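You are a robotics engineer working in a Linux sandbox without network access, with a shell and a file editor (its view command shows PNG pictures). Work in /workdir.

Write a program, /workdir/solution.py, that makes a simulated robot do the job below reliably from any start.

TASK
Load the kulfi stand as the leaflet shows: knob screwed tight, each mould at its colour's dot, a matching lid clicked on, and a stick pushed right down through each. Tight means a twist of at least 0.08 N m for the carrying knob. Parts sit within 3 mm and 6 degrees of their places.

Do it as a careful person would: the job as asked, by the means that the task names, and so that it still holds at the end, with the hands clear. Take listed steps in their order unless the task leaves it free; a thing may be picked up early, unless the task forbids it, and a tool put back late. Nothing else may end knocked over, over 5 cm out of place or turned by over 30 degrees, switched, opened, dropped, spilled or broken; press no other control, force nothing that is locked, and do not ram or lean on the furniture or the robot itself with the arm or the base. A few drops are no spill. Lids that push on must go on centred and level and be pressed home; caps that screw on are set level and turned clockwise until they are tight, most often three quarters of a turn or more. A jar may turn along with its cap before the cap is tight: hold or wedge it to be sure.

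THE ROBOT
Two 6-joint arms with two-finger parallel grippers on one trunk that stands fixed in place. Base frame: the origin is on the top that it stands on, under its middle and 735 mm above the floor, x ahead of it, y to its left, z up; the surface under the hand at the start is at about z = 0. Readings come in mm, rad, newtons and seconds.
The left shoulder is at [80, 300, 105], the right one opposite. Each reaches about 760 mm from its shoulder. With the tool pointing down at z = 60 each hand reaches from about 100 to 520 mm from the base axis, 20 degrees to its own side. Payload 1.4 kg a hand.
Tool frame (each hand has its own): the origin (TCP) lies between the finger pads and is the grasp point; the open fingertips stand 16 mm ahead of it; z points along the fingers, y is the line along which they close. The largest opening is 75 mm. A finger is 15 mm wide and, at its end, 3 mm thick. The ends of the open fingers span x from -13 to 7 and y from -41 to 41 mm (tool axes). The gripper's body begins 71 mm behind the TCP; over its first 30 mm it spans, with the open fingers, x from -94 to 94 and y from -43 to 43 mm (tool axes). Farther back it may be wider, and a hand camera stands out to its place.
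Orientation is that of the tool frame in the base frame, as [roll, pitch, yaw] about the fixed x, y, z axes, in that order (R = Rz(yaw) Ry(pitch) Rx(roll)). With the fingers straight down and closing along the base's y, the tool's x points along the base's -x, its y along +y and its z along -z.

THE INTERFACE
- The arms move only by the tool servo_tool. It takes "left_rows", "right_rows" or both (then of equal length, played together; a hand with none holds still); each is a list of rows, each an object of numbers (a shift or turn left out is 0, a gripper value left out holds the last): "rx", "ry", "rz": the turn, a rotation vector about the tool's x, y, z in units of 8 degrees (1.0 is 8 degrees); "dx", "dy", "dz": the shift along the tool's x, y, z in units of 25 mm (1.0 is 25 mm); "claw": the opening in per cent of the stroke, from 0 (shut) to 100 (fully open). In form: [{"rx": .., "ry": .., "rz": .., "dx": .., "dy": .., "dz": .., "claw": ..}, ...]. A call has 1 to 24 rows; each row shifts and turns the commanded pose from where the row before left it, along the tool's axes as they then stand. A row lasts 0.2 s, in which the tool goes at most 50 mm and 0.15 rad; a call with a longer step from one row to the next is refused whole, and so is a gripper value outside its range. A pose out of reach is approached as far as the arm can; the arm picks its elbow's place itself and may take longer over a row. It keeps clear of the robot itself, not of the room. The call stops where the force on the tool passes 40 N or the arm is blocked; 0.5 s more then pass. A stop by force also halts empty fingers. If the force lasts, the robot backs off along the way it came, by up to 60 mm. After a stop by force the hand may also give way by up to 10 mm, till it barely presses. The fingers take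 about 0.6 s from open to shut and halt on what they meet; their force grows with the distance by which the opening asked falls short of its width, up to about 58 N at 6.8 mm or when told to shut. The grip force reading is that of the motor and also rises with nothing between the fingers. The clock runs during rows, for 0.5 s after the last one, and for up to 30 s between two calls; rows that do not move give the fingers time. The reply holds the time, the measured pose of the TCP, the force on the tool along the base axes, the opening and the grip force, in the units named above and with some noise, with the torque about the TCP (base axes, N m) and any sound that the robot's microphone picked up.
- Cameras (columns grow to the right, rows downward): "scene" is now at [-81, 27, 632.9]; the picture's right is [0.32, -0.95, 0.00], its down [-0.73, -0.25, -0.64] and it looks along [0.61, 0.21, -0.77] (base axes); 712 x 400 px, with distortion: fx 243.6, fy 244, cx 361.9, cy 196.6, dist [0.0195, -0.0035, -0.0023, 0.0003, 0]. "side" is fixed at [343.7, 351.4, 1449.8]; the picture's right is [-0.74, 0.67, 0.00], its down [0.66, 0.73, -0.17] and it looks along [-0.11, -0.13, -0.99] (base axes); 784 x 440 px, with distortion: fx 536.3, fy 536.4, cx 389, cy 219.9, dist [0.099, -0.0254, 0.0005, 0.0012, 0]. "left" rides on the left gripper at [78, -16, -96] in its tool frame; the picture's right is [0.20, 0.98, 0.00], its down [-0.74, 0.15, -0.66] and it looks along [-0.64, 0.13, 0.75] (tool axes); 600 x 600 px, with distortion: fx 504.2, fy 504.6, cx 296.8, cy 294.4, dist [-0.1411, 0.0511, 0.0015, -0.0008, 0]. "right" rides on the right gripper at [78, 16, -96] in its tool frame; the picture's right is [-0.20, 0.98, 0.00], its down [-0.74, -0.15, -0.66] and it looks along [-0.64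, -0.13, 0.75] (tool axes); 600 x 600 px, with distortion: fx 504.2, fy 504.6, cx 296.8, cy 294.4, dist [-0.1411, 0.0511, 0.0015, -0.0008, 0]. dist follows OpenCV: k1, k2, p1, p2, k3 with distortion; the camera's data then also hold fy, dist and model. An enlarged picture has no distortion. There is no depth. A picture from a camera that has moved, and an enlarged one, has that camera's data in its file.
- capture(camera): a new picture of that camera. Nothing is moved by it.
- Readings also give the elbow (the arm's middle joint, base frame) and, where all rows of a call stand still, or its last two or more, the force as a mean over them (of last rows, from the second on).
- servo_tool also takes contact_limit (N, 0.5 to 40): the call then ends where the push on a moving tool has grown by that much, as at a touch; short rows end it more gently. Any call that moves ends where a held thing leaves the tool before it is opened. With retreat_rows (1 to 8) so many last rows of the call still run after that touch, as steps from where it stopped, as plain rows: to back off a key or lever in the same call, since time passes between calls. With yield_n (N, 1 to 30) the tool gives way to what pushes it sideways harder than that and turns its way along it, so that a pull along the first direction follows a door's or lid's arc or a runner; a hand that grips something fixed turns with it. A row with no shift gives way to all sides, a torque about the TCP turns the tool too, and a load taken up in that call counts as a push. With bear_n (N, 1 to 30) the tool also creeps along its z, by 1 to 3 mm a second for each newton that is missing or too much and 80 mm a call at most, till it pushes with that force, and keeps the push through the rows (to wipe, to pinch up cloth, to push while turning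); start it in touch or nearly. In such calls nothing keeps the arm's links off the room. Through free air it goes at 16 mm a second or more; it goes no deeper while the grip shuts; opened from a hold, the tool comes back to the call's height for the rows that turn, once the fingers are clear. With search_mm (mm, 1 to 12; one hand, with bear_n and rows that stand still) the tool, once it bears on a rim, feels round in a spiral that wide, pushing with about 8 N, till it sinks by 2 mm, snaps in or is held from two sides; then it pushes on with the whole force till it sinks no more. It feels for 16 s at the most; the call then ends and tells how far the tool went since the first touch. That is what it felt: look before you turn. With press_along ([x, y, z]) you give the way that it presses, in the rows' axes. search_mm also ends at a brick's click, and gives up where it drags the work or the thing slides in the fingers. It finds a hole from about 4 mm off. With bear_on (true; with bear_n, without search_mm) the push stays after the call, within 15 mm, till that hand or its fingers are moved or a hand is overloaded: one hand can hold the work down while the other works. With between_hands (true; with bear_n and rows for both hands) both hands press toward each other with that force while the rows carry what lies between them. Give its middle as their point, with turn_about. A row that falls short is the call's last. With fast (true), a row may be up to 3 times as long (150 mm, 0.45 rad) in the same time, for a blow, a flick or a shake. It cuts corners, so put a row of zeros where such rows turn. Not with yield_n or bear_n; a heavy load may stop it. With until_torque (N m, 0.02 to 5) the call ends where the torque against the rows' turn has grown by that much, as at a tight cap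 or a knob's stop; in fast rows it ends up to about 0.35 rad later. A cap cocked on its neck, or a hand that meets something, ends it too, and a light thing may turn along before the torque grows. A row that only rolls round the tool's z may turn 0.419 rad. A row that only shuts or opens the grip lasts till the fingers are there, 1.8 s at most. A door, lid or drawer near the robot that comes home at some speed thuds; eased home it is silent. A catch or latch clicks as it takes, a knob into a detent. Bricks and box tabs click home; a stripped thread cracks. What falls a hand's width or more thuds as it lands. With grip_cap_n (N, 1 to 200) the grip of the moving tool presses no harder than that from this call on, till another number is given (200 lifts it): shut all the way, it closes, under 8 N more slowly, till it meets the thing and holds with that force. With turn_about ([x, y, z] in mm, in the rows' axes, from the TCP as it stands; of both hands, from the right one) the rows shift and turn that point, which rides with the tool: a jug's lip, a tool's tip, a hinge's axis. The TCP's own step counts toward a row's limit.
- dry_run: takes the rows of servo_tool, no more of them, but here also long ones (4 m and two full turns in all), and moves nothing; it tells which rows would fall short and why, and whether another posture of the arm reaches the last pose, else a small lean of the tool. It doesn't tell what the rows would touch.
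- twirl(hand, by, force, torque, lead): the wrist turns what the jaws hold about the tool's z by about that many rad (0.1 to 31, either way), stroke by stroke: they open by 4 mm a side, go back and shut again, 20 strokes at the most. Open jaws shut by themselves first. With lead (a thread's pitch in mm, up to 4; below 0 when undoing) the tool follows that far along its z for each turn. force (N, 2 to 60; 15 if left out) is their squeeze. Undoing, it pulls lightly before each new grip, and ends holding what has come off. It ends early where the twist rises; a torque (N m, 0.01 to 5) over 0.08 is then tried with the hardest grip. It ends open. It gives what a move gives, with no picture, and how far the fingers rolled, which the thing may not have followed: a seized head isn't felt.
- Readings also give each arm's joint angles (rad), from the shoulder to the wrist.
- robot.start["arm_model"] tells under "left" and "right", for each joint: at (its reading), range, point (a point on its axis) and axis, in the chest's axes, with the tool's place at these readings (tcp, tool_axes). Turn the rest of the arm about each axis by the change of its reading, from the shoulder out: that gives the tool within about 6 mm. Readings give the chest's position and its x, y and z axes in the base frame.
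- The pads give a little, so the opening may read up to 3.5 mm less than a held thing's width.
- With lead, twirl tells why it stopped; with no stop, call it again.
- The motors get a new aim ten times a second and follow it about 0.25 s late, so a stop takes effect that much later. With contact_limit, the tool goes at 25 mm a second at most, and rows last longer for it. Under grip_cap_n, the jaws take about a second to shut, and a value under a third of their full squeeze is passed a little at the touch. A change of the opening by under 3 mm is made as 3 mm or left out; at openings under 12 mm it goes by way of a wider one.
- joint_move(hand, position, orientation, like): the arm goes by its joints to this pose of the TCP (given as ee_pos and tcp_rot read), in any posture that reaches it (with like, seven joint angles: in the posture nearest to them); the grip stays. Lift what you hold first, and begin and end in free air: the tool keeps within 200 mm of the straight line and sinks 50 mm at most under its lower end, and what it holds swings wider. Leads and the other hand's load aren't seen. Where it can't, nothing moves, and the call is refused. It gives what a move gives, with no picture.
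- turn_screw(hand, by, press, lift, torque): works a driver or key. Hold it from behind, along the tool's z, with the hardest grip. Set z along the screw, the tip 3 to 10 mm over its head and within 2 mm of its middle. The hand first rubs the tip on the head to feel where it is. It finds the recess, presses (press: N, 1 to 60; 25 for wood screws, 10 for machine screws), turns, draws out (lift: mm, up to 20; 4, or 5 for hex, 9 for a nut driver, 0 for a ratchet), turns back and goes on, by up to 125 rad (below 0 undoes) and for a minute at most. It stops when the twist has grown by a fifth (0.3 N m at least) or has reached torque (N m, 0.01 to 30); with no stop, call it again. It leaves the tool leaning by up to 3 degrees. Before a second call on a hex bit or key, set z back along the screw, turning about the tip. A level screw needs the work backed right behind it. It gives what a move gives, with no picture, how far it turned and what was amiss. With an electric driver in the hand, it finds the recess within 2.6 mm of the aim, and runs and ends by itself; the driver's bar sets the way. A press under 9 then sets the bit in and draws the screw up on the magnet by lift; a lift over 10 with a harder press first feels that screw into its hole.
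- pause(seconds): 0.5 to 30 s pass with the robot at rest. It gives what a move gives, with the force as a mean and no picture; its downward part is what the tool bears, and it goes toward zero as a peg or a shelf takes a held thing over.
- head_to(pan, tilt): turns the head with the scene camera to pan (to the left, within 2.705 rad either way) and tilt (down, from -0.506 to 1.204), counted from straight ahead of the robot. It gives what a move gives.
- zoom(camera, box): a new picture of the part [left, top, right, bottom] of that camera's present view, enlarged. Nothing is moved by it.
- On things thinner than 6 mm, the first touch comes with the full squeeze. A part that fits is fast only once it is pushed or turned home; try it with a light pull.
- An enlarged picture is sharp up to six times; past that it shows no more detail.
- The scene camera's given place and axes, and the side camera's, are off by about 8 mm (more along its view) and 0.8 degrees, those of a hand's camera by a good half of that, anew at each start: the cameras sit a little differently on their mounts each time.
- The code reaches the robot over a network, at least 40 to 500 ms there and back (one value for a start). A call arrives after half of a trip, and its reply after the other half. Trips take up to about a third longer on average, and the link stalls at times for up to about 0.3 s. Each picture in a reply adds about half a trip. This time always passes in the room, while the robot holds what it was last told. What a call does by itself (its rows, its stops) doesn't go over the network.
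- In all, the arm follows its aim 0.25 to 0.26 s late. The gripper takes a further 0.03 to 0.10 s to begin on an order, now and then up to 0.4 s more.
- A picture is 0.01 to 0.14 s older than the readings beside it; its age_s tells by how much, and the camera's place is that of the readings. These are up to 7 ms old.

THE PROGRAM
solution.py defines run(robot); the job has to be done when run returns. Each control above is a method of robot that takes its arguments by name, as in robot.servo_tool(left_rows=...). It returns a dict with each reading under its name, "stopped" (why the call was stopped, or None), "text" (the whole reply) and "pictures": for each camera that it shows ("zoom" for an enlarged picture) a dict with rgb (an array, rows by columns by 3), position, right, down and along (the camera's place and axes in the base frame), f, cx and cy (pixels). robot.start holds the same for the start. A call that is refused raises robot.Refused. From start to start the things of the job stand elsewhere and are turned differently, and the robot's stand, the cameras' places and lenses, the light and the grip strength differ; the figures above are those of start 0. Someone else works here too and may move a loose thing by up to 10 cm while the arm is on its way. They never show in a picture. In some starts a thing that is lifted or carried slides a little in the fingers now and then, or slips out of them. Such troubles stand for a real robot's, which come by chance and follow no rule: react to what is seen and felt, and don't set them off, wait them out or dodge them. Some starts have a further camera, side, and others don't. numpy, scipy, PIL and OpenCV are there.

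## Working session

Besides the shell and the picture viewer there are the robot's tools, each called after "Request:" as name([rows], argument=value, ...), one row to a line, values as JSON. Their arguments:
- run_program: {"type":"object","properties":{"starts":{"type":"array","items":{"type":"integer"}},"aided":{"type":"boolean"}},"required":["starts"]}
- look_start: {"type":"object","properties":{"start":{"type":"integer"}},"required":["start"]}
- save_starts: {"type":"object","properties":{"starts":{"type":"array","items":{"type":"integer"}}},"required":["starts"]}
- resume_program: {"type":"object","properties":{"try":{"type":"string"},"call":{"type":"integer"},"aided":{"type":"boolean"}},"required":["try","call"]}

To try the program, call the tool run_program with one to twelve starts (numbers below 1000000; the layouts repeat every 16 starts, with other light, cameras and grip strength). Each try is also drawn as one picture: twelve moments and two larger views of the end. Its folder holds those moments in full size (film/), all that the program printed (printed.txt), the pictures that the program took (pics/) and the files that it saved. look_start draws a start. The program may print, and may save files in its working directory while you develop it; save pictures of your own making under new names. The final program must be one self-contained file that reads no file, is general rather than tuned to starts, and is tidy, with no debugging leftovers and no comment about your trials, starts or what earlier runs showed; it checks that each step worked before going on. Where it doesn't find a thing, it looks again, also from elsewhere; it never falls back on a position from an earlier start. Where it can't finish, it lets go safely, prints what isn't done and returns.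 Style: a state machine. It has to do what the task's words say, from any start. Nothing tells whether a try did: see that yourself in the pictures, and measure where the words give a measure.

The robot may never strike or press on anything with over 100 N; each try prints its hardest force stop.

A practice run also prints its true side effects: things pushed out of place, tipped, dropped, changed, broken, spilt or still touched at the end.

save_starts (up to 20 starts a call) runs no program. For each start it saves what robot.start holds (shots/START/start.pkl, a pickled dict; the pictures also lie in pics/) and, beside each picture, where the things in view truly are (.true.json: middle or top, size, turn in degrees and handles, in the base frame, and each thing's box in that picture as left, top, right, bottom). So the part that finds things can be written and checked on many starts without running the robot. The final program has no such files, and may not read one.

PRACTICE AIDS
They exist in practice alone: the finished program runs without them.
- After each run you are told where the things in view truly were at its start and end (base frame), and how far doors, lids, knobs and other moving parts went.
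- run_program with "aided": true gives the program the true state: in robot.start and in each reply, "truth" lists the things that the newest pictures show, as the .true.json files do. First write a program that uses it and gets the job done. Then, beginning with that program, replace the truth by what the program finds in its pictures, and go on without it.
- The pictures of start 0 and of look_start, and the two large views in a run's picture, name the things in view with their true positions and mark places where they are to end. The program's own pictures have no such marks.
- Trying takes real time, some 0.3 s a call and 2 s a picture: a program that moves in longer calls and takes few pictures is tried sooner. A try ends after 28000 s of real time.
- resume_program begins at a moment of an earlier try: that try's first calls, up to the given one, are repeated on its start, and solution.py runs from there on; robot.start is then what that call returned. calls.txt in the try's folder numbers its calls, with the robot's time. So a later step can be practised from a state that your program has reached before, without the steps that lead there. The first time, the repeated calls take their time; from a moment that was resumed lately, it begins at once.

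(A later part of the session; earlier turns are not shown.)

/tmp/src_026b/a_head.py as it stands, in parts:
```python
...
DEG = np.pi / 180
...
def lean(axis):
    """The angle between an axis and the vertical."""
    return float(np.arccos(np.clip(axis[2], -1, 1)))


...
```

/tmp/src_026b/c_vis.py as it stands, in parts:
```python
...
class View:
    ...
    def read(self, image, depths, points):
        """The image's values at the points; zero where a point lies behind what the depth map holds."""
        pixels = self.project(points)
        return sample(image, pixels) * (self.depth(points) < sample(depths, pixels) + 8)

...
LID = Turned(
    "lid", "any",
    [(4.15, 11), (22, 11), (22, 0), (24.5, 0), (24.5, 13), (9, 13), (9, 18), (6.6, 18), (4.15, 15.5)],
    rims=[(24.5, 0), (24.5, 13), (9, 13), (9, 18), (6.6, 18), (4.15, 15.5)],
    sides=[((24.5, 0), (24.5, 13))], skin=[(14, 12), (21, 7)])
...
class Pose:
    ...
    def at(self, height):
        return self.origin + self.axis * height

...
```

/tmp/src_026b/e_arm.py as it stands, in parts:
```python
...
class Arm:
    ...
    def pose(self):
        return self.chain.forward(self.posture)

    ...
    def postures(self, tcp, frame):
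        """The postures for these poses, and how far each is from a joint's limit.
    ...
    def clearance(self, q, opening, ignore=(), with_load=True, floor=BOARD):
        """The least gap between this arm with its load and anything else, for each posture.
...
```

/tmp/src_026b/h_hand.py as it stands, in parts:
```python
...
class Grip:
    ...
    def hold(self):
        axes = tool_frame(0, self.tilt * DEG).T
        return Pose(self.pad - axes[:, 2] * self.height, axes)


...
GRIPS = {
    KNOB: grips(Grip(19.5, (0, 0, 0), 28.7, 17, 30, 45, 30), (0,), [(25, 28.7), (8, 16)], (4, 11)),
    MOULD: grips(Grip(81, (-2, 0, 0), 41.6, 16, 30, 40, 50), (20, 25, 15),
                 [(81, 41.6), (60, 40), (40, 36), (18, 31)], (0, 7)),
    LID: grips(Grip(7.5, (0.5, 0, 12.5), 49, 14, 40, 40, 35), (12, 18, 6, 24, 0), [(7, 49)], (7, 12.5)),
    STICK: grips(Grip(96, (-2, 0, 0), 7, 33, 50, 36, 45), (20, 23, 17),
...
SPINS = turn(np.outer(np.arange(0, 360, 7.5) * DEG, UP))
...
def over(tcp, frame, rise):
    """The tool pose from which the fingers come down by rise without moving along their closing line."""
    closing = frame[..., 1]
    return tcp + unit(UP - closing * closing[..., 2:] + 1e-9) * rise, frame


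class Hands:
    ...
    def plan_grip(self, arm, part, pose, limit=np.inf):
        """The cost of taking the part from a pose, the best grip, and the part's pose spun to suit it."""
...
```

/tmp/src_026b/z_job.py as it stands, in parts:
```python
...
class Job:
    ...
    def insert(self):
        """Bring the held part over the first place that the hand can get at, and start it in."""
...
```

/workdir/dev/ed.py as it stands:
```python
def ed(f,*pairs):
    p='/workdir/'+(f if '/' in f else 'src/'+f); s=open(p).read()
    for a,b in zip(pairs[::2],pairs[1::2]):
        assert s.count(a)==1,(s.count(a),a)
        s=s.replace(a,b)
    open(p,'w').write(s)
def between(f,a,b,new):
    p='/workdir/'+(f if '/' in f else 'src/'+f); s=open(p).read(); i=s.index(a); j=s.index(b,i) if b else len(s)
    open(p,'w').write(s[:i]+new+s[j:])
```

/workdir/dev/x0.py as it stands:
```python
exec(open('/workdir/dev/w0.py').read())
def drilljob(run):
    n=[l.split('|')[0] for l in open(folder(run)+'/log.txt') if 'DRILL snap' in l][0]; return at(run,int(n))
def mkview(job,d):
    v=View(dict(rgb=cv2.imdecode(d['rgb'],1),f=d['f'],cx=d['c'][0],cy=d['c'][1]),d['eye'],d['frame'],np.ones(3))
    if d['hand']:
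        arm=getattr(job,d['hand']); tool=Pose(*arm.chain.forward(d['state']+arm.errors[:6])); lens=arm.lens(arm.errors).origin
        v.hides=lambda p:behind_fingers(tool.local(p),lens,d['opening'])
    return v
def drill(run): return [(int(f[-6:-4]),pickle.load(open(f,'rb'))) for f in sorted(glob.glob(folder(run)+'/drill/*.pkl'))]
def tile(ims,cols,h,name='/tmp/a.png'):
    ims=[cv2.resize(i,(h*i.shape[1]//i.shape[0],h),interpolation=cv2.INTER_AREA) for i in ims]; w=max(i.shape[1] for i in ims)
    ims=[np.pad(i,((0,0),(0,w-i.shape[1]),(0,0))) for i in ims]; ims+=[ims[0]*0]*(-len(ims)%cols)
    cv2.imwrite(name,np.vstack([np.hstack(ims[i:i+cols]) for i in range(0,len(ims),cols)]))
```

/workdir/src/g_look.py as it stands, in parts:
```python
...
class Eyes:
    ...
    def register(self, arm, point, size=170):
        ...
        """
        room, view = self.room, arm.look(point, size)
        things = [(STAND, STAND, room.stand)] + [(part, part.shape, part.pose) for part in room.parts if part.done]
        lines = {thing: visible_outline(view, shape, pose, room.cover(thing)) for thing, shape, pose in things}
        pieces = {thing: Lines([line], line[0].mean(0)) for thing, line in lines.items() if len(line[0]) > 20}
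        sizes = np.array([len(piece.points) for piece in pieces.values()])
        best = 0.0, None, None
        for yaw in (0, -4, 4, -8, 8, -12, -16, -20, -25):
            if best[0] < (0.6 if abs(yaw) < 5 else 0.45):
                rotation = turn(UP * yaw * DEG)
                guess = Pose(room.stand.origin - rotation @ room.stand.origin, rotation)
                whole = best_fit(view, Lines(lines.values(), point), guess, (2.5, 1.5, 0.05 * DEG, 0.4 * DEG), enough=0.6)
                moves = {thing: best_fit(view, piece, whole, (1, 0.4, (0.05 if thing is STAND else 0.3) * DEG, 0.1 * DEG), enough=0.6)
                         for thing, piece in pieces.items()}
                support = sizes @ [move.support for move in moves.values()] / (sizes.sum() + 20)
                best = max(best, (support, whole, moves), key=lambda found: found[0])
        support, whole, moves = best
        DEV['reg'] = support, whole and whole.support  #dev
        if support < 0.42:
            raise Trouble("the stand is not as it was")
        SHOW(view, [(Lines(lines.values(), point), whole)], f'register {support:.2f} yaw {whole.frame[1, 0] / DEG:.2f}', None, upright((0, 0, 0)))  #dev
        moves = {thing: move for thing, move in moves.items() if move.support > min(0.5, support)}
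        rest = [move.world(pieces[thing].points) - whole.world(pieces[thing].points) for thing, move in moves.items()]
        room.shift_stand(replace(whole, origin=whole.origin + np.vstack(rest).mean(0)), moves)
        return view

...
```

View /tmp/a.png

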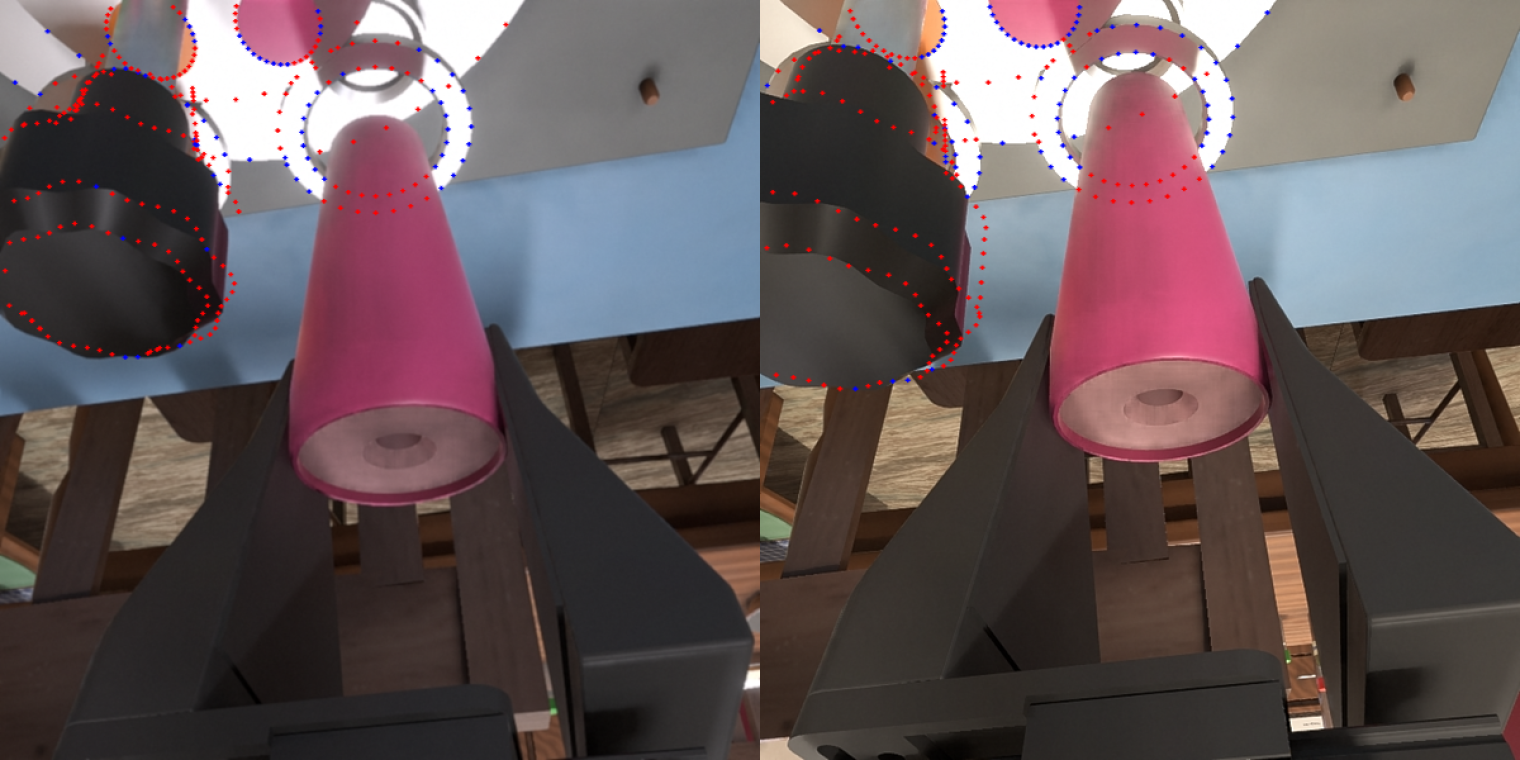

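```bash
cd /workdir && python3 - <<'EOF'
import sys; sys.path.insert(0,'dev')
from ed import *
ed('g_look.py','(0.6 if abs(yaw) < 5 else 0.45)','(0.55 if abs(yaw) < 5 else 0.45)','if support < 0.42:','if support < 0.33:')
EOF
grep -E "^(52[0-9]|53[0-9]|54[0-9]|55[0-9])\|" runs/026_start40/log.txt | grep -v truth | cut -c1-210
```

```text
520|881    servo r 1  [220.6, -177.0, 143.6] F [1.9, 0.9, 3.3] T [-0.07, 0.09, -0.06] o 40.4 26.1  
520|881 settle [0.84 0.6  0.12] 0.23
521|881 see register yaw -0.57 sup 0.46 [2.18 2.73 0.12] lean 0.01 d [0.42 0.49 0.13]
521|881 see pink mould True sup 0.56 [ 225.8  -175.6    66.37] lean 0.22 d [-0.65  0.05  0.06]
521|881 see pink mould True sup 0.56 [ 226.03 -175.34   66.17] lean 0.3 d [-3.97 -4.81 -0.73]
521|881 see pink mould False sup 0.39 [ 220.7  -184.41   69.66] lean 2.68 d [-1.65 -1.47  2.78]
521|881 see pink mould False sup 0.27 [ 236.   -156.79   70.37] lean 18.14 d [-4.59 -3.18 -0.43]
521|881 see pink mould False sup 0.33 [ 211.29 -197.79   79.28] lean 21.82 d [0.59 2.37 7.64]
521|881 see pink mould False sup 0.23 [ 244.68 -139.75   81.37] lean 33.13 d [-5.02 -0.84  2.14]
521|881 see pink mould False sup 0.29 [ 200.84 -206.88   86.3 ] lean 30.43 d [-0.33  2.27  8.44]
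521|881 see pink mould False sup 0.16 [ 258.83 -130.91   82.65] lean 45.73 d [-1.67 -1.63 -7.96]
521|881 see pink mould False sup 0.33 [ 193.99 -227.     89.63] lean 45.9 d [-0.88 -2.82 -0.75]
521|881 hold [-2.67 -0.2  -1.5 ] [-19.27   0.19 -53.96]
521|881 centre 0 [-2.3   0.19 47.81] 0.22
522|883    servo r 1  [221.0, -177.2, 142.8] F [-1.2, -0.2, -1.7] T [-0.03, 0.05, -0.05] o 40.4 26.9  
523|883 see register yaw -0.11 sup 0.47 [0.81 0.24 0.09] lean 0.01 d [ 0.46 -0.2   0.09]
523|883 see pink mould True sup 0.52 [ 226.36 -175.76   65.59] lean 0.43 d [0.44 0.75 0.  ]
523|883 see pink mould True sup 0.55 [ 226.78 -175.39   65.48] lean 0.36 d [-2.9  -4.09 -0.65]
523|883 see pink mould False sup 0.32 [ 223.04 -180.46   72.49] lean 11.96 d [4.68 9.5  5.36]
523|883 see pink mould False sup 0.3 [ 236.65 -156.83   69.56] lean 18.08 d [-3.58 -2.47 -0.4 ]
523|883 see pink mould False sup 0.34 [ 211.87 -197.79   79.15] lean 21.45 d [1.36 2.84 8.25]
523|883 see pink mould False sup 0.21 [ 244.91 -140.24   80.81] lean 32.59 d [-4.18 -0.4   2.7 ]
523|883 see pink mould False sup 0.29 [ 199.64 -209.11   87.45] lean 32.69 d [-0.32  1.93  9.23]
523|883 see pink mould False sup 0.17 [ 249.4  -129.22   91.05] lean 44.2 d [-6.66 -0.93  2.22]
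523|883 see pink mould False sup 0.35 [ 190.06 -218.22   89.81] lean 47.22 d [ 0.18  4.04 -0.8 ]
523|883 hold [-2.88 -0.42 -1.23] [-19.34   0.05 -53.93]
523|883 centre 0 [-2.19  0.17 46.94] 0.43
524|885    servo r 1  [222.3, -175.6, 142.7] F [0.0, -0.8, -1.3] T [-0.02, 0.04, 0.0] o 40.4 27.1  
525|885 see register yaw 0.19 sup 0.47 [-1.22 -0.53  0.09] lean 0.02 d [-0.68  0.21  0.16]
525|885 see pink mould True sup 0.54 [ 227.73 -174.3    65.7 ] lean 0.26 d [-0.22  0.25  0.31]
525|885 see pink mould True sup 0.54 [ 228.17 -173.91   65.52] lean 0.37 d [-3.51 -4.54 -0.43]
525|885 see pink mould False sup 0.37 [ 222.18 -184.17   68.83] lean 3.68 d [-1.43 -1.54  2.82]
525|885 see pink mould False sup 0.27 [ 238.47 -155.14   67.14] lean 17.73 d [-3.4  -2.36 -2.57]
525|885 see pink mould False sup 0.3 [ 211.82 -197.53   80.74] lean 18.77 d [-1.17 -0.59 10.81]
525|885 see pink mould False sup 0.24 [ 246.34 -138.68   80.7 ] lean 33.09 d [-4.8  -0.85  2.51]
525|885 see pink mould False sup 0.33 [ 200.71 -204.68   85.34] lean 30.59 d [-0.95  2.67  8.27]
525|885 see pink mould False sup 0.16 [ 250.65 -127.09   91.41] lean 44.47 d [-7.01 -0.84  2.54]
525|885 see pink mould False sup 0.32 [ 195.2  -226.67   89.94] lean 46.88 d [-0.86 -3.16 -0.18]
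525|885 hold [-2.83 -0.35 -1.33] [-19.25   0.09 -53.96]
525|885 centre 0 [ 0.2   0.18 46.88] 0.26
526|888    servo r 3 {'contact_limit': 22} [223.5, -174.9, 134.2] F [-0.3, -1.2, 1.2] T [-0.05, 0.11, 0.0] o 40.4 27.5  
527|888 see register yaw -0.10 sup 0.46 [ 0.98  0.76 -0.29] lean 0.01 d [ 0.65  0.35 -0.26]
527|888 see pink mould True sup 0.53 [ 229.11 -173.42   57.16] lean 0.21 d [-0.18  0.35  0.18]
527|888 see pink mould True sup 0.55 [ 229.41 -173.15   57.15] lean 0.44 d [-3.68 -4.57 -0.42]
527|888 see pink mould False sup 0.45 [ 224.13 -176.47   58.89] lean 1.66 d [-0.23  2.86  1.38]
527|888 see pink mould False sup 0.21 [ 239.05 -155.57   59.92] lean 17.42 d [-4.19 -3.26 -1.38]
527|888 see pink mould False sup 0.29 [ 211.34 -191.29   70.47] lean 18.7 d [-0.72  3.03  9.02]
527|888 see pink mould False sup 0.17 [ 248.46 -138.49   62.67] lean 32.08 d [-3.62 -0.88 -6.79]
527|888 see pink mould False sup 0.22 [ 205.16 -206.86   70.62] lean 31.49 d [0.81 1.66 1.67]
527|888 see pink mould False sup 0.16 [ 262.75 -129.02   71.69] lean 44.49 d [-0.17 -0.98 -8.9 ]
527|888 see pink mould False sup 0.3 [ 198.63 -221.38   81.6 ] lean 46.24 d [1.35 0.94 0.36]
527|888 hold [-2.67 -0.26 -1.5 ] [-19.39   0.16 -53.91]
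527|888 centre 1 [ 1.08  0.23 38.6 ] 0.21
527|888 STATE choose rss 304 peak 338 cpu 101
527|888 STATE seat rss 304 peak 338 cpu 101
528|891    servo r 6 {'contact_limit': 22} [222.2, -175.2, 109.6] F [1.3, 0.6, -0.1] T [-0.01, 0.02, 0.02] o 40.4 27.2  
528|891 settle [ 0.37  0.19 -1.92] 0.07
529|892    servo r 1  [222.6, -175.3, 107.3] F [2.0, 1.2, 0.4] T [-0.03, 0.04, 0.0] o 40.4 27.1  
529|892 settle [-0.09  0.22  0.37] 0.15
530|893    servo r 4 {'contact_limit': 22} [222.4, -174.9, 97.9] F [0.3, -0.6, 3.8] T [0.28, -0.46, 0.0] o 40.4 26.8  
531|894    servo r 4 {'contact_limit': 0.5} [221.6, -175.9, 97.9] F [-1.3, -1.1, 0.2] T [0.08, -0.15, -0.03] o 40.4 27.5 stopped in row 2 (right hand): the force on the tool changed by as muc stopped in row 2 (
532|895    servo r 1  [223.5, -174.3, 98.3] F [-0.6, 0.3, 1.1] T [-0.02, 0.01, 0.02] o 53.4 0.1  
533|898    servo r 10 {'contact_limit': 22} [224.4, -174.3, 137.0] F [-1.3, -0.9, -1.5] T [0.04, -0.07, 0.01] o 53.4 0.0  
533|898 STATE verify rss 304 peak 338 cpu 101
534|898 see register yaw 0.23 sup 0.42 [-0.74 -1.75 -0.04] lean 0.0 d [-0.04 -0.85 -0.04]
534|898 see pink mould True sup 0.67 [ 227.3  -175.13   17.52] lean 0.62 d [ 0.33  0.13 -3.26]
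534|898 seated pink mould True (0.6589805360354567, -1.0060767086812774, 0.01356009967267)
534|898 STATE choose rss 304 peak 338 cpu 102
534|898 STATE fetch rss 304 peak 338 cpu 102
535|902    servo r 15  [232.9, -414.0, 204.4] F [0.9, 1.8, -1.5] T [-0.02, 0.01, 0.02] o 53.4 0.1  
535|902 plan_grip pink lid cost 471.77 (7, 12.5, 52, 14)
535|902 TROUBLE the right arm finds no free way
535|902 STATE recover rss 304 peak 338 cpu 104
536|902 see stand sup 0.52 [ 284.13 -140.5    64.96] lean 0.12
536|902 STATE check rss 304 peak 338 cpu 105
537|908    servo r 11  [230.8, -139.2, 212.4] F [0.8, -2.8, -2.6] T [0.13, 0.04, 0.11] o 75.0 0.1  
538|908 see register yaw 0.37 sup 0.46 [-0.   -4.15 -0.39] lean 0.02 d [ 0.93 -2.33 -0.47]
539|910    servo r 7  [239.6, -170.1, 212.5] F [2.1, 4.0, 5.8] T [-0.18, 0.11, -0.16] o 75.0 0.0  
540|910 see register yaw -2.22 sup 0.45 [ 5.95 11.27 -0.54] lean 0.05 d [ 0.23  0.4  -0.51]
541|912    servo r 7  [261.4, -189.9, 212.7] F [-3.0, -0.7, -2.8] T [0.0, -0.03, -0.02] o 75.0 0.2  
542|912 see register yaw 1.75 sup 0.43 [-5.18 -7.   -0.06] lean 0.03 d [-1.    1.84  0.11]
542|912 see pink mould True sup 0.76 [ 343.09 -108.9    16.52] lean 1.02 d [ 0.35 -1.73  0.26]
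542|912 see pink mould True sup 0.79 [ 341.96 -106.65   15.93] lean 0.72 d [-0.92  0.77 -0.33]
542|912 audit pink mould 2 (2.232308400405401, -1.955528351808752, 0.011993545561968385)
542|912 see green mould True sup 0.68 [286.07 -77.42  16.6 ] lean 0.87 d [ 3.7  -2.91 -0.72]
542|912 see green mould True sup 0.68 [285.12 -75.96  17.06] lean 0.9 d [ 2.67 -1.83 -0.25]
542|912 see green mould True sup 0.71 [284.91 -75.2   16.51] lean 0.41 d [ 2.17 -0.79 -0.81]
542|912 audit green mould 3 (2.668955801878115, -1.4415576098794247, 0.007019079455529525)
542|912 see orange mould True sup 0.7 [ 227.26 -110.52   17.28] lean 1.47 d [ 0.79  0.31 -0.03]
542|912 see orange mould True sup 0.64 [ 227.26 -110.72   17.39] lean 1.17 d [0.29 0.41 0.08]
542|912 audit orange mould 2 (2.8128885869304288, -0.6037126705289779, 0.02671158927807101)
542|912 see green mould True sup 0.66 [ 285.8  -210.06   16.22] lean 0.82 d [ 2.05 -2.16 -0.58]
542|912 see green mould True sup 0.78 [ 284.57 -208.39   16.18] lean 1.01 d [ 0.99 -0.33 -0.62]
542|912 audit green mould 2 (1.718515083845308, -1.4532415632633473, 0.017811955939342098)
542|912 see orange mould True sup 0.64 [ 342.08 -173.77   17.42] lean 1.36 d [ 0.69 -1.22  1.15]
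542|912 see orange mould True sup 0.69 [ 342.61 -174.02   16.22] lean 1.04 d [ 1.33 -0.88 -0.04]
542|912 see orange mould True sup 0.66 [ 341.9  -173.26   16.16] lean 1.08 d [ 0.68  0.28 -0.1 ]
542|912 audit orange mould 3 (2.7356529108716248, -1.5018000039016073, 0.01771912405521053)
542|912 see knob True sup 0.77 [ 287.   -143.33  129.83] lean 0.16 d [ 0.87 -3.08  1.15]
542|912 see knob True sup 0.73 [ 287.63 -141.79  128.54] lean 0.29 d [ 1.55 -1.5  -0.14]
542|912 see knob True sup 0.71 [ 285.97 -140.14  128.5 ] lean 0.51 d [-0.05  0.15 -0.18]
542|912 audit knob 3 (3.504977281558838, -0.25365613084776584, 0.0025222852039815643)
542|912 STATE choose rss 304 peak 338 cpu 108
542|912 STATE fetch rss 304 peak 338 cpu 108
543|919    servo r 17  [233.1, -414.1, 202.6] F [4.5, -0.6, 4.9] T [-0.03, 0.16, -0.02] o 75.0 0.1  
543|919 plan_grip pink lid cost 490.97 (7, 12.5, 45, 14)
543|919 TROUBLE the right arm finds no free way
543|919 STATE recover rss 304 peak 338 cpu 110
544|919 see stand sup 0.51 [ 284.29 -140.69   64.64] lean 0.13
544|919 STATE check rss 304 peak 338 cpu 110
545|925    servo r 11  [232.5, -139.9, 211.4] F [0.4, -3.6, -4.4] T [0.09, -0.03, 0.1] o 75.0 0.0  
546|925 see register yaw 0.23 sup 0.46 [ 0.32 -3.55  0.68] lean 0.02 d [ 0.93 -2.41  0.57]
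547|927    servo r 7  [239.0, -169.9, 213.2] F [0.8, 0.4, 1.7] T [-0.07, 0.04, -0.06] o 75.0 0.1  
548|927 see register yaw -2.04 sup 0.44 [ 5.28 10.41 -0.78] lean 0.05 d [ 0.05  0.43 -0.76]
549|930    servo r 7  [262.8, -189.4, 214.0] F [-2.0, 2.3, -1.1] T [-0.07, -0.13, -0.13] o 75.0 0.0  
550|930 see register yaw 1.88 sup 0.43 [-5.62 -7.53  0.07] lean 0.02 d [-1.13  1.92  0.16]
550|930 see pink mould True sup 0.78 [ 343.21 -109.35   16.49] lean 1.06 d [ 0.77 -2.05  0.31]
550|930 see pink mould True sup 0.77 [ 341.9  -106.76   15.78] lean 0.66 d [-0.79  0.73 -0.39]
550|930 audit pink mould 2 (2.3190434288202484, -2.0207670691310824, 0.010867825388349872)
550|930 see green mould True sup 0.68 [285.27 -77.68  17.26] lean 1.19 d [ 3.41 -3.13  0.02]
550|930 see green mould True sup 0.66 [284.85 -76.18  16.86] lean 1.08 d [ 2.86 -1.86 -0.38]
550|930 see green mould True sup 0.73 [285.39 -75.64  16.5 ] lean 0.06 d [ 2.59 -1.   -0.73]
550|930 audit green mould 3 (2.773506282216049, -1.3662206327891653, 0.002651483376173563)
550|930 see orange mould True sup 0.71 [ 227.47 -110.83   17.13] lean 1.38 d [ 1.07  0.3  -0.16]
550|930 see orange mould True sup 0.63 [ 227.34 -109.92   16.72] lean 1.09 d [ 0.55  1.32 -0.56]
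550|930 audit orange mould 2 (2.9131874195879717, -0.7247420905888617, 0.024602354547263477)
550|930 see green mould True sup 0.66 [ 284.5  -209.77   17.07] lean 1.1 d [ 1.08 -1.78  0.23]
550|930 see green mould True sup 0.77 [ 284.59 -208.77   16.22] lean 0.97 d [ 1.08 -0.51 -0.62]
550|930 audit green mould 2 (1.843690853327048, -1.4431898063382675, 0.016790993980916893)
550|930 see orange mould True sup 0.65 [ 341.97 -173.7    17.57] lean 1.53 d [ 0.73 -1.29  1.32]
550|930 see orange mould True sup 0.68 [ 342.59 -174.3    16.26] lean 0.99 d [ 1.43 -1.09  0.02]
550|930 see orange mould True sup 0.67 [ 341.77 -173.46   16.19] lean 1.04 d [ 0.65  0.17 -0.05]
550|930 audit orange mould 3 (2.9298655696822076, -1.4359079351711301, 0.016560222214713313)
550|930 see knob True sup 0.75 [ 287.09 -143.58  129.81] lean 0.32 d [ 1.15 -3.3   1.16]
550|930 see knob True sup 0.75 [ 287.53 -141.97  128.55] lean 0.27 d [ 1.59 -1.63 -0.11]
550|930 see knob True sup 0.66 [ 286.01 -140.05  128.29] lean 0.48 d [ 0.12  0.31 -0.36]
550|930 audit knob 3 (3.909153932942344, -0.24440031397057993, 0.005030129713304703)
550|930 STATE choose rss 304 peak 338 cpu 113
550|930 STATE fetch rss 304 peak 338 cpu 113
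551|936    servo r 17  [232.4, -414.3, 202.4] F [4.0, -2.5, 4.7] T [0.14, 0.08, 0.08] o 75.0 0.1  
551|936 plan_grip pink lid cost 42.48 (7.5, 12.5, 12, 14)
552|938    servo l 7  [281.5, 326.3, 72.6] F [-0.5, 1.7, 2.1] T [-0.07, 0.09, -0.06] o 63.4 0.2  
553|938 see pink lid True sup 0.91 [290.59 323.45  11.63] lean 1.36 d [ 2.49 -1.03 -0.57]
554|938    dry_r l 3  None F None T None o None None  every row is in reach
554|938 settle [  1.2   -3.06 -14.97] 1.65
555|940    servo l 3  [282.2, 323.7, 58.1] F [-0.4, 0.4, 1.8] T [-0.02, 0.03, -0.04] o 63.4 0.0  
555|940 settle [ 0.74 -0.04 -0.17] 0.29
556|942    servo l 7 {'contact_limit': 22} [282.3, 323.5, 29.7] F [0.1, 1.0, 0.5] T [0.0, 0.06, 0.0] o 63.4 0.1  
557|942 see pink lid True sup 0.89 [291.46 322.67  11.3 ] lean 1.48 d [ 0.9  -0.78 -0.33]
557|942 take off [-1.06 -0.13 -0.05]
557|942 settle [ 1.06 -0.01  0.25] 0.37
558|943    servo l 1  [282.3, 323.4, 29.7] F [0.3, 0.8, 0.2] T [-0.03, 0.05, -0.02] o 63.4 0.0  
558|943 settle [ 1.47 -0.16  0.17] 0.43
559|944    servo l 1  [283.8, 323.4, 29.1] F [-5.5, -2.6, -2.1] T [0.08, 0.01, 0.09] o 63.4 0.0  
559|944 settle [-0.08 -0.1   0.77] 0.17
```

```bash
cd /workdir && grep -E "plan_grip|TROUBLE" runs/026_start40/log.txt | cut -c1-120 | sed -n 12,60p; cat > /tmp/t.py <<'EOF'
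exec(open('/workdir/dev/x0.py').read())
job=at('026_start40',534); room=job.room
for p in room.parts: print(p, p.pose.origin, 'lean %.1f'%(lean(p.pose.axis)/DEG), p.done, p.setbacks)
print(room.leaflet, room.basket, [(b.low,b.high) for b in room.holders], job.left.chain.base, job.right.chain.base)
EOF
python3 /tmp/t.py; ls runs/026_start40/film | head -20
```

```text
449|775 plan_grip green mould cost 14.2 (81, 0, 20, 16)
484|827 plan_grip pink mould cost 6.83 (81, 0, 20, 16)
505|858 plan_grip pink mould cost 14.5 (81, 0, 20, 16)
535|902 plan_grip pink lid cost 471.77 (7, 12.5, 52, 14)
535|902 TROUBLE the right arm finds no free way
543|919 plan_grip pink lid cost 490.97 (7, 12.5, 45, 14)
543|919 TROUBLE the right arm finds no free way
551|936 plan_grip pink lid cost 42.48 (7.5, 12.5, 12, 14)
572|964 plan_grip pink lid cost 44.77 (7.5, 12.5, 12, 14)
625|1022 plan_grip green lid cost 47.52 (7.5, 12.5, 12, 14)
642|1046 plan_grip green lid cost 44.83 (7.5, 12.5, 12, 14)
674|1088 plan_grip orange lid cost 308.95 (7, 7, -60, 14)
700|1120 plan_grip orange lid cost 48.68 (7.5, 12.5, 12, 14)
733|1160 plan_grip orange lid cost 59.06 (7.5, 12.5, 18, 14)
751|1186 plan_grip orange lid cost 44.34 (7.5, 12.5, 12, 14)
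784|1227 plan_grip green lid cost 65.25 (7.5, 12.5, 18, 14)
801|1251 plan_grip green lid cost 45.26 (7.5, 12.5, 12, 14)
829|1294 plan_grip pink lid cost 468.94 (7, 12.5, 40, 14)
829|1294 TROUBLE the right arm finds no free way
837|1311 plan_grip pink lid cost 482.2 (7, 12.5, 45, 14)
837|1311 TROUBLE the right arm finds no free way
845|1328 plan_grip pink lid cost 466.0 (7, 12.5, 52, 14)
845|1328 TROUBLE the right arm finds no free way
853|1346 plan_grip pink lid cost 473.22 (7, 12.5, 45, 14)
853|1346 TROUBLE the right arm finds no free way
861|1364 plan_grip pink lid cost 473.84 (7, 12.5, -40, 14)
874|1383 TROUBLE the right arm cannot reach
901|1428 plan_grip pink lid cost 113.69 (7.5, 12.5, 0, 14)
929|1462 plan_grip stick cost 20.83 (96, 0, 20, 33)
970|1506 plan_grip stick cost 9.57 (96, 0, 20, 33)
1003|1544 plan_grip stick cost 12.58 (96, 0, 20, 33)
1031|1579 plan_grip stick cost 5.62 (96, 0, 20, 33)
1064|1618 plan_grip stick cost 10.06 (96, 0, 20, 33)
1080|1636 TROUBLE the stand is not as it was
1093|1653 TROUBLE the stand is not as it was
1116|1684 plan_grip stick cost 3.74 (96, 0, 20, 33)
green lid [368.65 240.94   9.92] lean 0.0 False 0
green lid [296.47 210.57  11.61] lean 0.0 False 0
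orange lid [367.36 325.74  10.92] lean 0.0 False 0
pink lid [288.27 324.36  12.19] lean 0.0 False 0
green mould [282.58 -74.06  18.27] lean 0.5 True 0
pink mould [ 342.6  -106.94   17.18] lean 0.9 True 0
orange mould [ 341.58 -172.37   17.11] lean 1.1 True 0
knob [ 285.83 -140.23  129.56] lean 0.6 True 0
pink mould [ 227.3  -175.13   17.52] lean 0.6 True 0
green mould [ 284.09 -208.58   17.59] lean 0.9 True 0
stick [ 372.33 -337.19   11.55] lean 0.1 False 0
stick [ 298.97 -338.82   12.69] lean 0.6 False 0
stick [ 278.9  -289.41   12.68] lean 0.5 False 0
stick [ 352.13 -287.06   12.49] lean 0.4 False 0
stick [ 229.79 -339.03   12.92] lean 0.6 False 0
stick [ 212.21 -285.25   12.38] lean 2.2 False 0
orange lid [171.43 258.85  13.2 ] lean 25.7 False 0
pink lid [169.19 338.39  11.42] lean 24.6 False 0
orange mould [ 226.63 -110.15   18.21] lean 1.0 True 0
(409.17247092452067, 142.23050376947813) 565.2499177288172 [(array([178.46, 381.53,   0.  ]), array([400.63, 528.25,  42.  ])), (array([ 189.21, -363.03,    0.  ]), array([ 395.33, -261.25,   42.  ]))] [ 57.83 299.83   0.5 ] [  57.75 -300.15   -0.29]
00_0s.png
01_53s.png
02_94s.png
03_188s.png
04_277s.png
05_435s.png
06_606s.png
07_877s.png
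08_1025s.png
09_1262s.png
10_1479s.png
11_1734s.png
```

```bash
cd /workdir && for s in 32 33 35 37 38 41 42; do echo "== $s"; grep -E "plan_grip" runs/026_start$s/log.txt | awk '{c=$(NF-4)+0; if (c>100) print}' | cut -c1-120; done; cat > /tmp/t.py <<'EOF'
exec(open('/workdir/dev/x0.py').read())
job=at('026_start40',829); room=job.room; arm=job.left
p=[p for p in room.parts if p.shape is LID and not p.done][0]
print(p.pose.origin,p.pose.axis, arm.chain.low/DEG, arm.chain.high/DEG, arm.errors[:6]/DEG)
print(job.hands.plan_grip(arm,p,p.pose)[:2])
for grip in GRIPS[LID]:
    if grip.play!=14 or grip.pad[2]!=12.5: continue
    pose=p.pose
    point, frames = pose.at(grip.height), pose.frame @ SPINS @ grip.hold.frame.T
    ok=(frames[:, 2, 2] < -0.5) & (np.abs(frames[:, 2, 1]) < 0.65)
    if not ok.any(): continue
    frames=frames[ok]; tcp = point - frames @ grip.pad
    q,slack=arm.postures(*over(tcp, frames, grip.hover * np.array([0, 0.3, 0.65, 1])[:, None, None])); slack=slack.min(0)
    able=slack>-np.inf
    if not able.any(): print(grip.tilt,'unreachable'); continue
    free=np.array([arm.clearance(x[able],63,[p],False,0.0) for x in q]); i=free.min(0).argmax()
    print(grip.tilt,'able',able.sum(),'best free',free[:,i],'q',q[0][able][i]/DEG,'closing z %.2f'%frames[able][i][2,1])
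EOF
python3 /tmp/t.py; python3 -c "
import cv2; im=cv2.imread('runs/026_start40/film/07_877s.png'); print(im.shape)"
```

```text
== 32
213|484 plan_grip orange mould cost 326.91 (81, 0, 60, 16)
216|490 plan_grip orange mould cost 321.35 (81, 0, -60, 16)
220|500 plan_grip orange mould cost 348.07 (81, 0, -52, 16)
223|504 plan_grip orange mould cost 347.31 (81, 0, 52, 16)
228|515 plan_grip orange mould cost 354.29 (81, 0, 45, 16)
232|519 plan_grip orange mould cost 366.1 (81, 0, -60, 16)
236|529 plan_grip orange mould cost 364.45 (60, 0, -60, 16)
240|534 plan_grip orange mould cost 365.7 (60, 0, 45, 16)
257|574 plan_grip orange mould cost 396.34 (81, 0, 60, 16)
260|582 plan_grip orange mould cost 373.0 (81, 0, -52, 16)
265|592 plan_grip orange mould cost 380.38 (60, 0, 60, 16)
270|604 plan_grip orange mould cost 397.34 (81, 0, -60, 16)
274|614 plan_grip orange mould cost 394.17 (40, 0, -45, 16)
278|619 plan_grip orange mould cost 390.27 (81, 0, -52, 16)
661|1251 plan_grip green lid cost 111.35 (7.5, 12.5, 24, 14)
== 33
216|461 plan_grip orange mould cost 285.61 (81, 0, -40, 16)
326|638 plan_grip pink mould cost 355.29 (81, 0, 60, 16)
== 35
== 37
== 38
== 41
246|493 plan_grip orange mould cost 390.08 (60, 0, -52, 16)
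610|1026 plan_grip orange lid cost 167.21 (7.5, 12.5, 0, 14)
== 42
230|517 plan_grip orange mould cost 353.03 (81, 0, -40, 16)
234|523 plan_grip orange mould cost 358.83 (81, 0, 45, 16)
244|550 plan_grip orange mould cost 379.51 (81, 0, 52, 16)
248|560 plan_grip orange mould cost 360.67 (81, 0, 60, 16)
535|1054 plan_grip orange mould cost 395.31 (81, 0, -45, 16)
539|1060 plan_grip orange mould cost 396.54 (60, 0, -45, 16)
[169.19 338.39  11.42] [-0.41 -0.06  0.91] [-173.  -88.  -88. -178.  -88. -118.] [148. 118.  85.  -2.  88. 118.] [-0.78  1.02 -1.1  -0.71  1.61  4.58]
(inf, None)
12 able 31 best free [-30.43 -33.49 -32.72 -26.26] q [ 33.99 -73.91  70.91 -27.98 -19.12 -44.9 ] closing z 0.16
18 able 25 best free [-33.99 -33.03 -34.7  -29.98] q [ 55.62 -75.09  71.83 -21.93 -34.38 -64.51] closing z 0.16
6 able 38 best free [-27.21 -26.41 -25.76 -20.44] q [ 47.96 -63.04  69.45 -31.74 -13.88  16.02] closing z -0.33
24 able 9 best free [-43.97 -42.25 -40.19 -35.32] q [ 81.97 -69.06  72.86 -12.16 -47.54 -87.48] closing z 0.11
0 able 36 best free [-21.12 -22.2  -21.75 -18.27] q [ 54.01 -52.7   67.56 -32.51 -17.39  16.02] closing z -0.36
8 able 35 best free [-28.67 -29.39 -29.45 -24.31] q [ 46.42 -66.72  70.27 -31.16 -12.62  17.88] closing z -0.33
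25 able 6 best free [-35.97 -36.89 -45.52 -47.05] q [-13.08 -83.78  72.93 -17.97  33.08  76.54] closing z -0.36
40 unreachable
-8 able 35 best free [-14.42 -15.03 -15.43 -18.76] q [ 60.3  -39.67  65.1  -32.88 -21.37  14.32] closing z -0.38
-25 able 40 best free [ -2.55  -5.62 -12.95 -19.6 ] q [ 76.54 -12.46  61.   -31.31 -30.07  10.58] closing z -0.42
-40 able 37 best free [ -9.38 -13.53 -16.42 -16.06] q [ 29.97  -1.94  45.37 -25.99  -7.88  -4.51] closing z -0.15
45 unreachable
-45 able 31 best free [-11.46 -11.79 -13.28 -11.73] q [ 24.21   2.82  42.61 -24.    -4.33  -5.05] closing z -0.10
52 unreachable
-52 able 27 best free [-10.71  -9.18  -9.42  -6.9 ] q [ 13.04   9.15  39.5  -21.37   2.89  -4.88] closing z 0.01
60 unreachable
-60 able 22 best free [-9.15 -6.84 -6.59 -3.82] q [  2.17  17.08  36.8  -18.39  10.23  -3.09] closing z 0.11
75 unreachable
-75 able 13 best free [-16.84 -10.18  -8.25   5.24] q [  2.32  32.38  29.15 -10.82  10.79  -0.4 ] closing z 0.11
(400, 640, 3)
```

```bash
cd /workdir && cat src/b_kin.py; grep -E "^(86[0-9]|87[0-9])\|" runs/026_start40/log.txt | grep -v truth | cut -c1-210 | head -50
```

```text
# ---------------------------------------------------------------- kinematics

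class Chain:
    """The six joints of an arm as turns about z, y, y, y, x and z from a square posture."""

    JOINTS = [0, 1, 3, 4, 5, 6]
    SQUARE = np.array([0, 0, 1, 1, 1, 0]) * np.pi / 2
    AXES = np.eye(3)[[2, 1, 1, 1, 0, 2]]
    TOOL = np.diag([-1.0, 1.0, -1.0])

    def __init__(self, model, chest):
        points = np.array(model["point"])[self.JOINTS] + chest
        axes = unit(np.array(model["axis"])[self.JOINTS])
        tcp = np.array(model["tcp"]) + chest
        for i, change in enumerate(self.SQUARE - np.array(model["at"])[self.JOINTS]):
            rotation = turn(axes[i] * change)
            tcp = rotation @ (tcp - points[i]) + points[i]
            points[i + 1:] = (points[i + 1:] - points[i]) @ rotation.T + points[i]
            axes[i + 1:] = axes[i + 1:] @ rotation.T
        self.signs = np.sign((axes * self.AXES).sum(1))
        limits = self.angles(np.array(model["range"]).T)
        self.low, self.high = limits.min(0), limits.max(0)
        self.base = points[0] * [1, 1, 0]
        wrist = np.array([points[5, 0], self.base[1], points[4, 2]])
        self.hand = self.TOOL @ (tcp - wrist)
        # The joints in the arm's plane, as complex numbers: outward + 1j * upward.
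        plane = [complex(p[0] - self.base[0], p[2]) for p in (*points[1:4], wrist)]
        self.shoulder, self.links = plane[0], np.diff(plane)

    def angles(self, readings):
        return (np.asarray(readings)[..., self.JOINTS] - self.SQUARE) * self.signs

    def forward(self, q):
        """The TCP and tool axes for one posture or an array of postures."""
        q = np.asarray(q)
        frame = np.eye(3)
        for axis, angle in zip((0, 1, 4, 5), (q[..., 0], q[..., 1:4].sum(-1), q[..., 4], q[..., 5])):
            frame = frame @ turn(angle[..., None] * self.AXES[axis])
        frame = frame @ self.TOOL
        return self.joints(q)[..., 3, :] + frame @ self.hand, frame

    def joints(self, q):
        """Shoulder, elbow, the wrist's two joints, and the far end of the wrist's motor."""
        links = np.r_[self.links, 55.0] * np.exp(-1j * np.cumsum(q[..., 1:4], -1)[..., [0, 1, 2, 2]])
        plane = self.shoulder + np.cumsum(np.concatenate([0 * links[..., :1], links], -1), -1)
        return self.base + heading(q[..., :1]) * plane.real[..., None] + UP * plane.imag[..., None]

    def inverse(self, tcp, frame):
        """The elbow-up posture for each pose; NaN where the arm is too short."""
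        wrist = tcp - frame @ self.hand - self.base
        yaw = np.arctan2(wrist[..., 1], wrist[..., 0])
        m = turn(-yaw[..., None] * UP) @ frame @ self.TOOL
        pitch = np.arctan2(m[..., 0, 2], m[..., 2, 2])
        reach = (np.hypot(wrist[..., 0], wrist[..., 1]) + 1j * wrist[..., 2]
                 - self.links[2] * np.exp(-1j * pitch) - self.shoulder)
        upper, fore = np.abs(self.links[:2])
        with np.errstate(invalid="ignore"):
            bend = np.arccos((np.abs(reach) ** 2 - upper ** 2 - fore ** 2) / (2 * upper * fore))
        elbow = bend + np.angle(self.links[1] / self.links[0])
        shoulder = np.angle((self.links[0] + self.links[1] * np.exp(-1j * elbow)) * reach.conj())
        return np.stack([yaw, shoulder, elbow, pitch - shoulder - elbow,
                         np.arcsin(np.clip(-m[..., 1, 2], -1, 1)),
                         np.arctan2(m[..., 1, 0], m[..., 1, 1])], -1)

    def slack(self, q):
        """How far each posture is from the nearest joint limit; negative beyond it."""
        return np.nan_to_num(np.minimum(q - self.low, self.high - q), nan=-9).min(-1)


860|1358 see register yaw -0.11 sup 0.52 [-0.26  1.03 -0.45] lean 0.05 d [-0.6   0.55 -0.2 ]
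860|1358 see pink lid True sup 0.84 [ 343.44 -110.45   97.54] lean 0.6 d [ 1.24 -1.76  0.65]
860|1358 see pink lid True sup 0.78 [ 342.24 -108.46   96.92] lean 0.47 d [0.08 0.21 0.03]
860|1358 audit pink lid 2 (1.5445650400580777, 1.468112387114207, 0.012477542875786401)
860|1358 see green lid True sup 0.79 [285.96 -77.77  98.22] lean 0.2 d [ 0.99 -1.79  0.88]
860|1358 see green lid True sup 0.79 [285.91 -76.06  97.11] lean 0.3 d [ 0.95 -0.09 -0.23]
860|1358 see green lid True sup 0.71 [285.34 -75.84  96.99] lean 0.17 d [ 0.32  0.16 -0.35]
860|1358 audit green lid 3 (0.9948683472551327, -0.05211375979213173, 0.001099206582719572)
860|1358 see orange lid True sup 0.84 [ 228.74 -109.08   97.67] lean 0.67 d [ 0.22 -0.97  0.52]
860|1358 see orange lid True sup 0.81 [ 228.18 -108.75   97.23] lean 0.07 d [-0.33 -0.55  0.08]
860|1358 audit orange lid 2 (0.6716488619256253, 1.3615448865842836, 0.007174811972698793)
860|1358 see pink mould True sup 0.75 [ 227.49 -176.19   17.21] lean 1.47 d [ 1.11 -1.87  0.77]
860|1358 audit pink mould 1 (2.37726508843875, -0.22637078730410565, 0.021576417182760314)
860|1358 see green lid True sup 0.81 [ 285.44 -209.4    97.79] lean 0.09 d [ 0.83 -1.66  0.5 ]
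860|1358 see green lid True sup 0.76 [ 284.97 -208.18   97.82] lean 0.45 d [ 0.3  -0.46  0.52]
860|1358 audit green lid 2 (2.107036844973224, 0.9081284289303788, 0.004317213249609074)
860|1358 see orange lid True sup 0.7 [ 342.69 -176.05   97.61] lean 0.47 d [1.29 0.35 0.77]
860|1358 see orange lid True sup 0.85 [ 342.29 -174.84   97.35] lean 0.46 d [0.9  1.55 0.5 ]
860|1358 see orange lid True sup 0.81 [ 341.71 -174.42   97.18] lean 0.38 d [0.33 2.   0.34]
860|1358 audit orange lid 3 (1.49465681240467, 1.3614928407402722, 0.011006130619023564)
860|1358 see knob True sup 0.81 [ 287.69 -143.26  129.48] lean 0.24 d [ 1.01 -1.8   1.14]
860|1358 see knob True sup 0.73 [ 287.58 -141.29  128.57] lean 0.23 d [0.92 0.24 0.23]
860|1358 see knob True sup 0.68 [ 286.02 -140.17  128.47] lean 0.54 d [-0.55  1.34  0.13]
860|1358 audit knob 3 (2.8362335322023444, -0.2533033903865558, 0.0020158010086229012)
860|1358 STATE choose rss 304 peak 338 cpu 169
860|1358 STATE fetch rss 304 peak 338 cpu 169
861|1364    servo r 17  [232.5, -413.7, 203.5] F [0.9, 0.8, 1.4] T [0.04, -0.04, 0.02] o 74.8 0.0  
861|1364 plan_grip pink lid cost 473.84 (7, 12.5, -40, 14)
862|1370    servo r 22  [382.3, 135.7, 173.4] F [-2.1, -5.1, -2.6] T [0.0, 0.02, 0.11] o 62.8 0.0  
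863|1373    servo r 11  [162.8, 320.3, 66.1] F [-5.7, -14.9, -1.9] T [0.08, -0.08, 0.05] o 62.8 0.0  
864|1373 see pink lid True sup 0.83 [164.97 338.81  23.01] lean 24.67 d [-4.25  0.66 11.58]
865|1373    dry_r r 1  None F None T None o None None  every row is in reach
865|1373 settle [-1.48  1.82 -3.43] 1.9
866|1374    servo r 1  [162.1, 323.3, 62.9] F [2.0, 4.9, -0.7] T [0.01, 0.04, -0.01] o 62.8 0.0  
866|1374 settle [-0.98 -0.96 -0.04] 0.79
867|1376    servo r 7 {'contact_limit': 22} [166.3, 328.4, 38.2] F [0.6, 2.0, -0.1] T [-0.03, 0.07, -0.03] o 62.8 0.1  
868|1376 see pink lid True sup 0.92 [167.38 338.57  23.64] lean 24.8 d [ 2.39 -0.2   0.62]
868|1376 take off [-2.6   1.99  0.88]
868|1376 settle [ 3.21  0.46 -1.09] 0.28
869|1377    servo r 1  [167.4, 328.0, 36.8] F [-1.6, -1.9, -1.3] T [-0.03, -0.02, -0.06] o 62.8 0.3  
869|1377 settle [2.06 0.63 0.21] 0.32
870|1378    servo r 1  [167.5, 327.9, 36.8] F [-0.3, -0.3, 0.1] T [-0.07, 0.03, -0.01] o 62.8 0.1  
870|1378 settle [1.91 0.67 0.14] 0.1
871|1379    servo r 1  [169.1, 329.5, 37.7] F [1.1, 10.9, 1.3] T [-0.23, 0.02, -0.09] o 62.8 0.5  
871|1379 settle [ 0.34 -0.96 -0.78] 0.25
872|1380    servo r 1  [168.7, 329.3, 36.9] F [0.7, 1.4, 1.4] T [-0.13, 0.02, -0.02] o 62.8 0.2  
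872|1380 settle [ 0.73 -0.75  0.03] 0.18
873|1381    servo r 1  [168.8, 329.1, 36.9] F [0.3, 3.3, 0.9] T [-0.12, -0.01, -0.03] o 62.8 0.0  
873|1381 settle [ 0.63 -0.59 -0.  ] 0.37
874|1383    servo r 1 {'grip_cap_n': 40} [171.2, 328.1, 35.2] F [0.5, 3.0, 1.6] T [-0.1, -0.02, -0.06] o 47.4 32.8  
```

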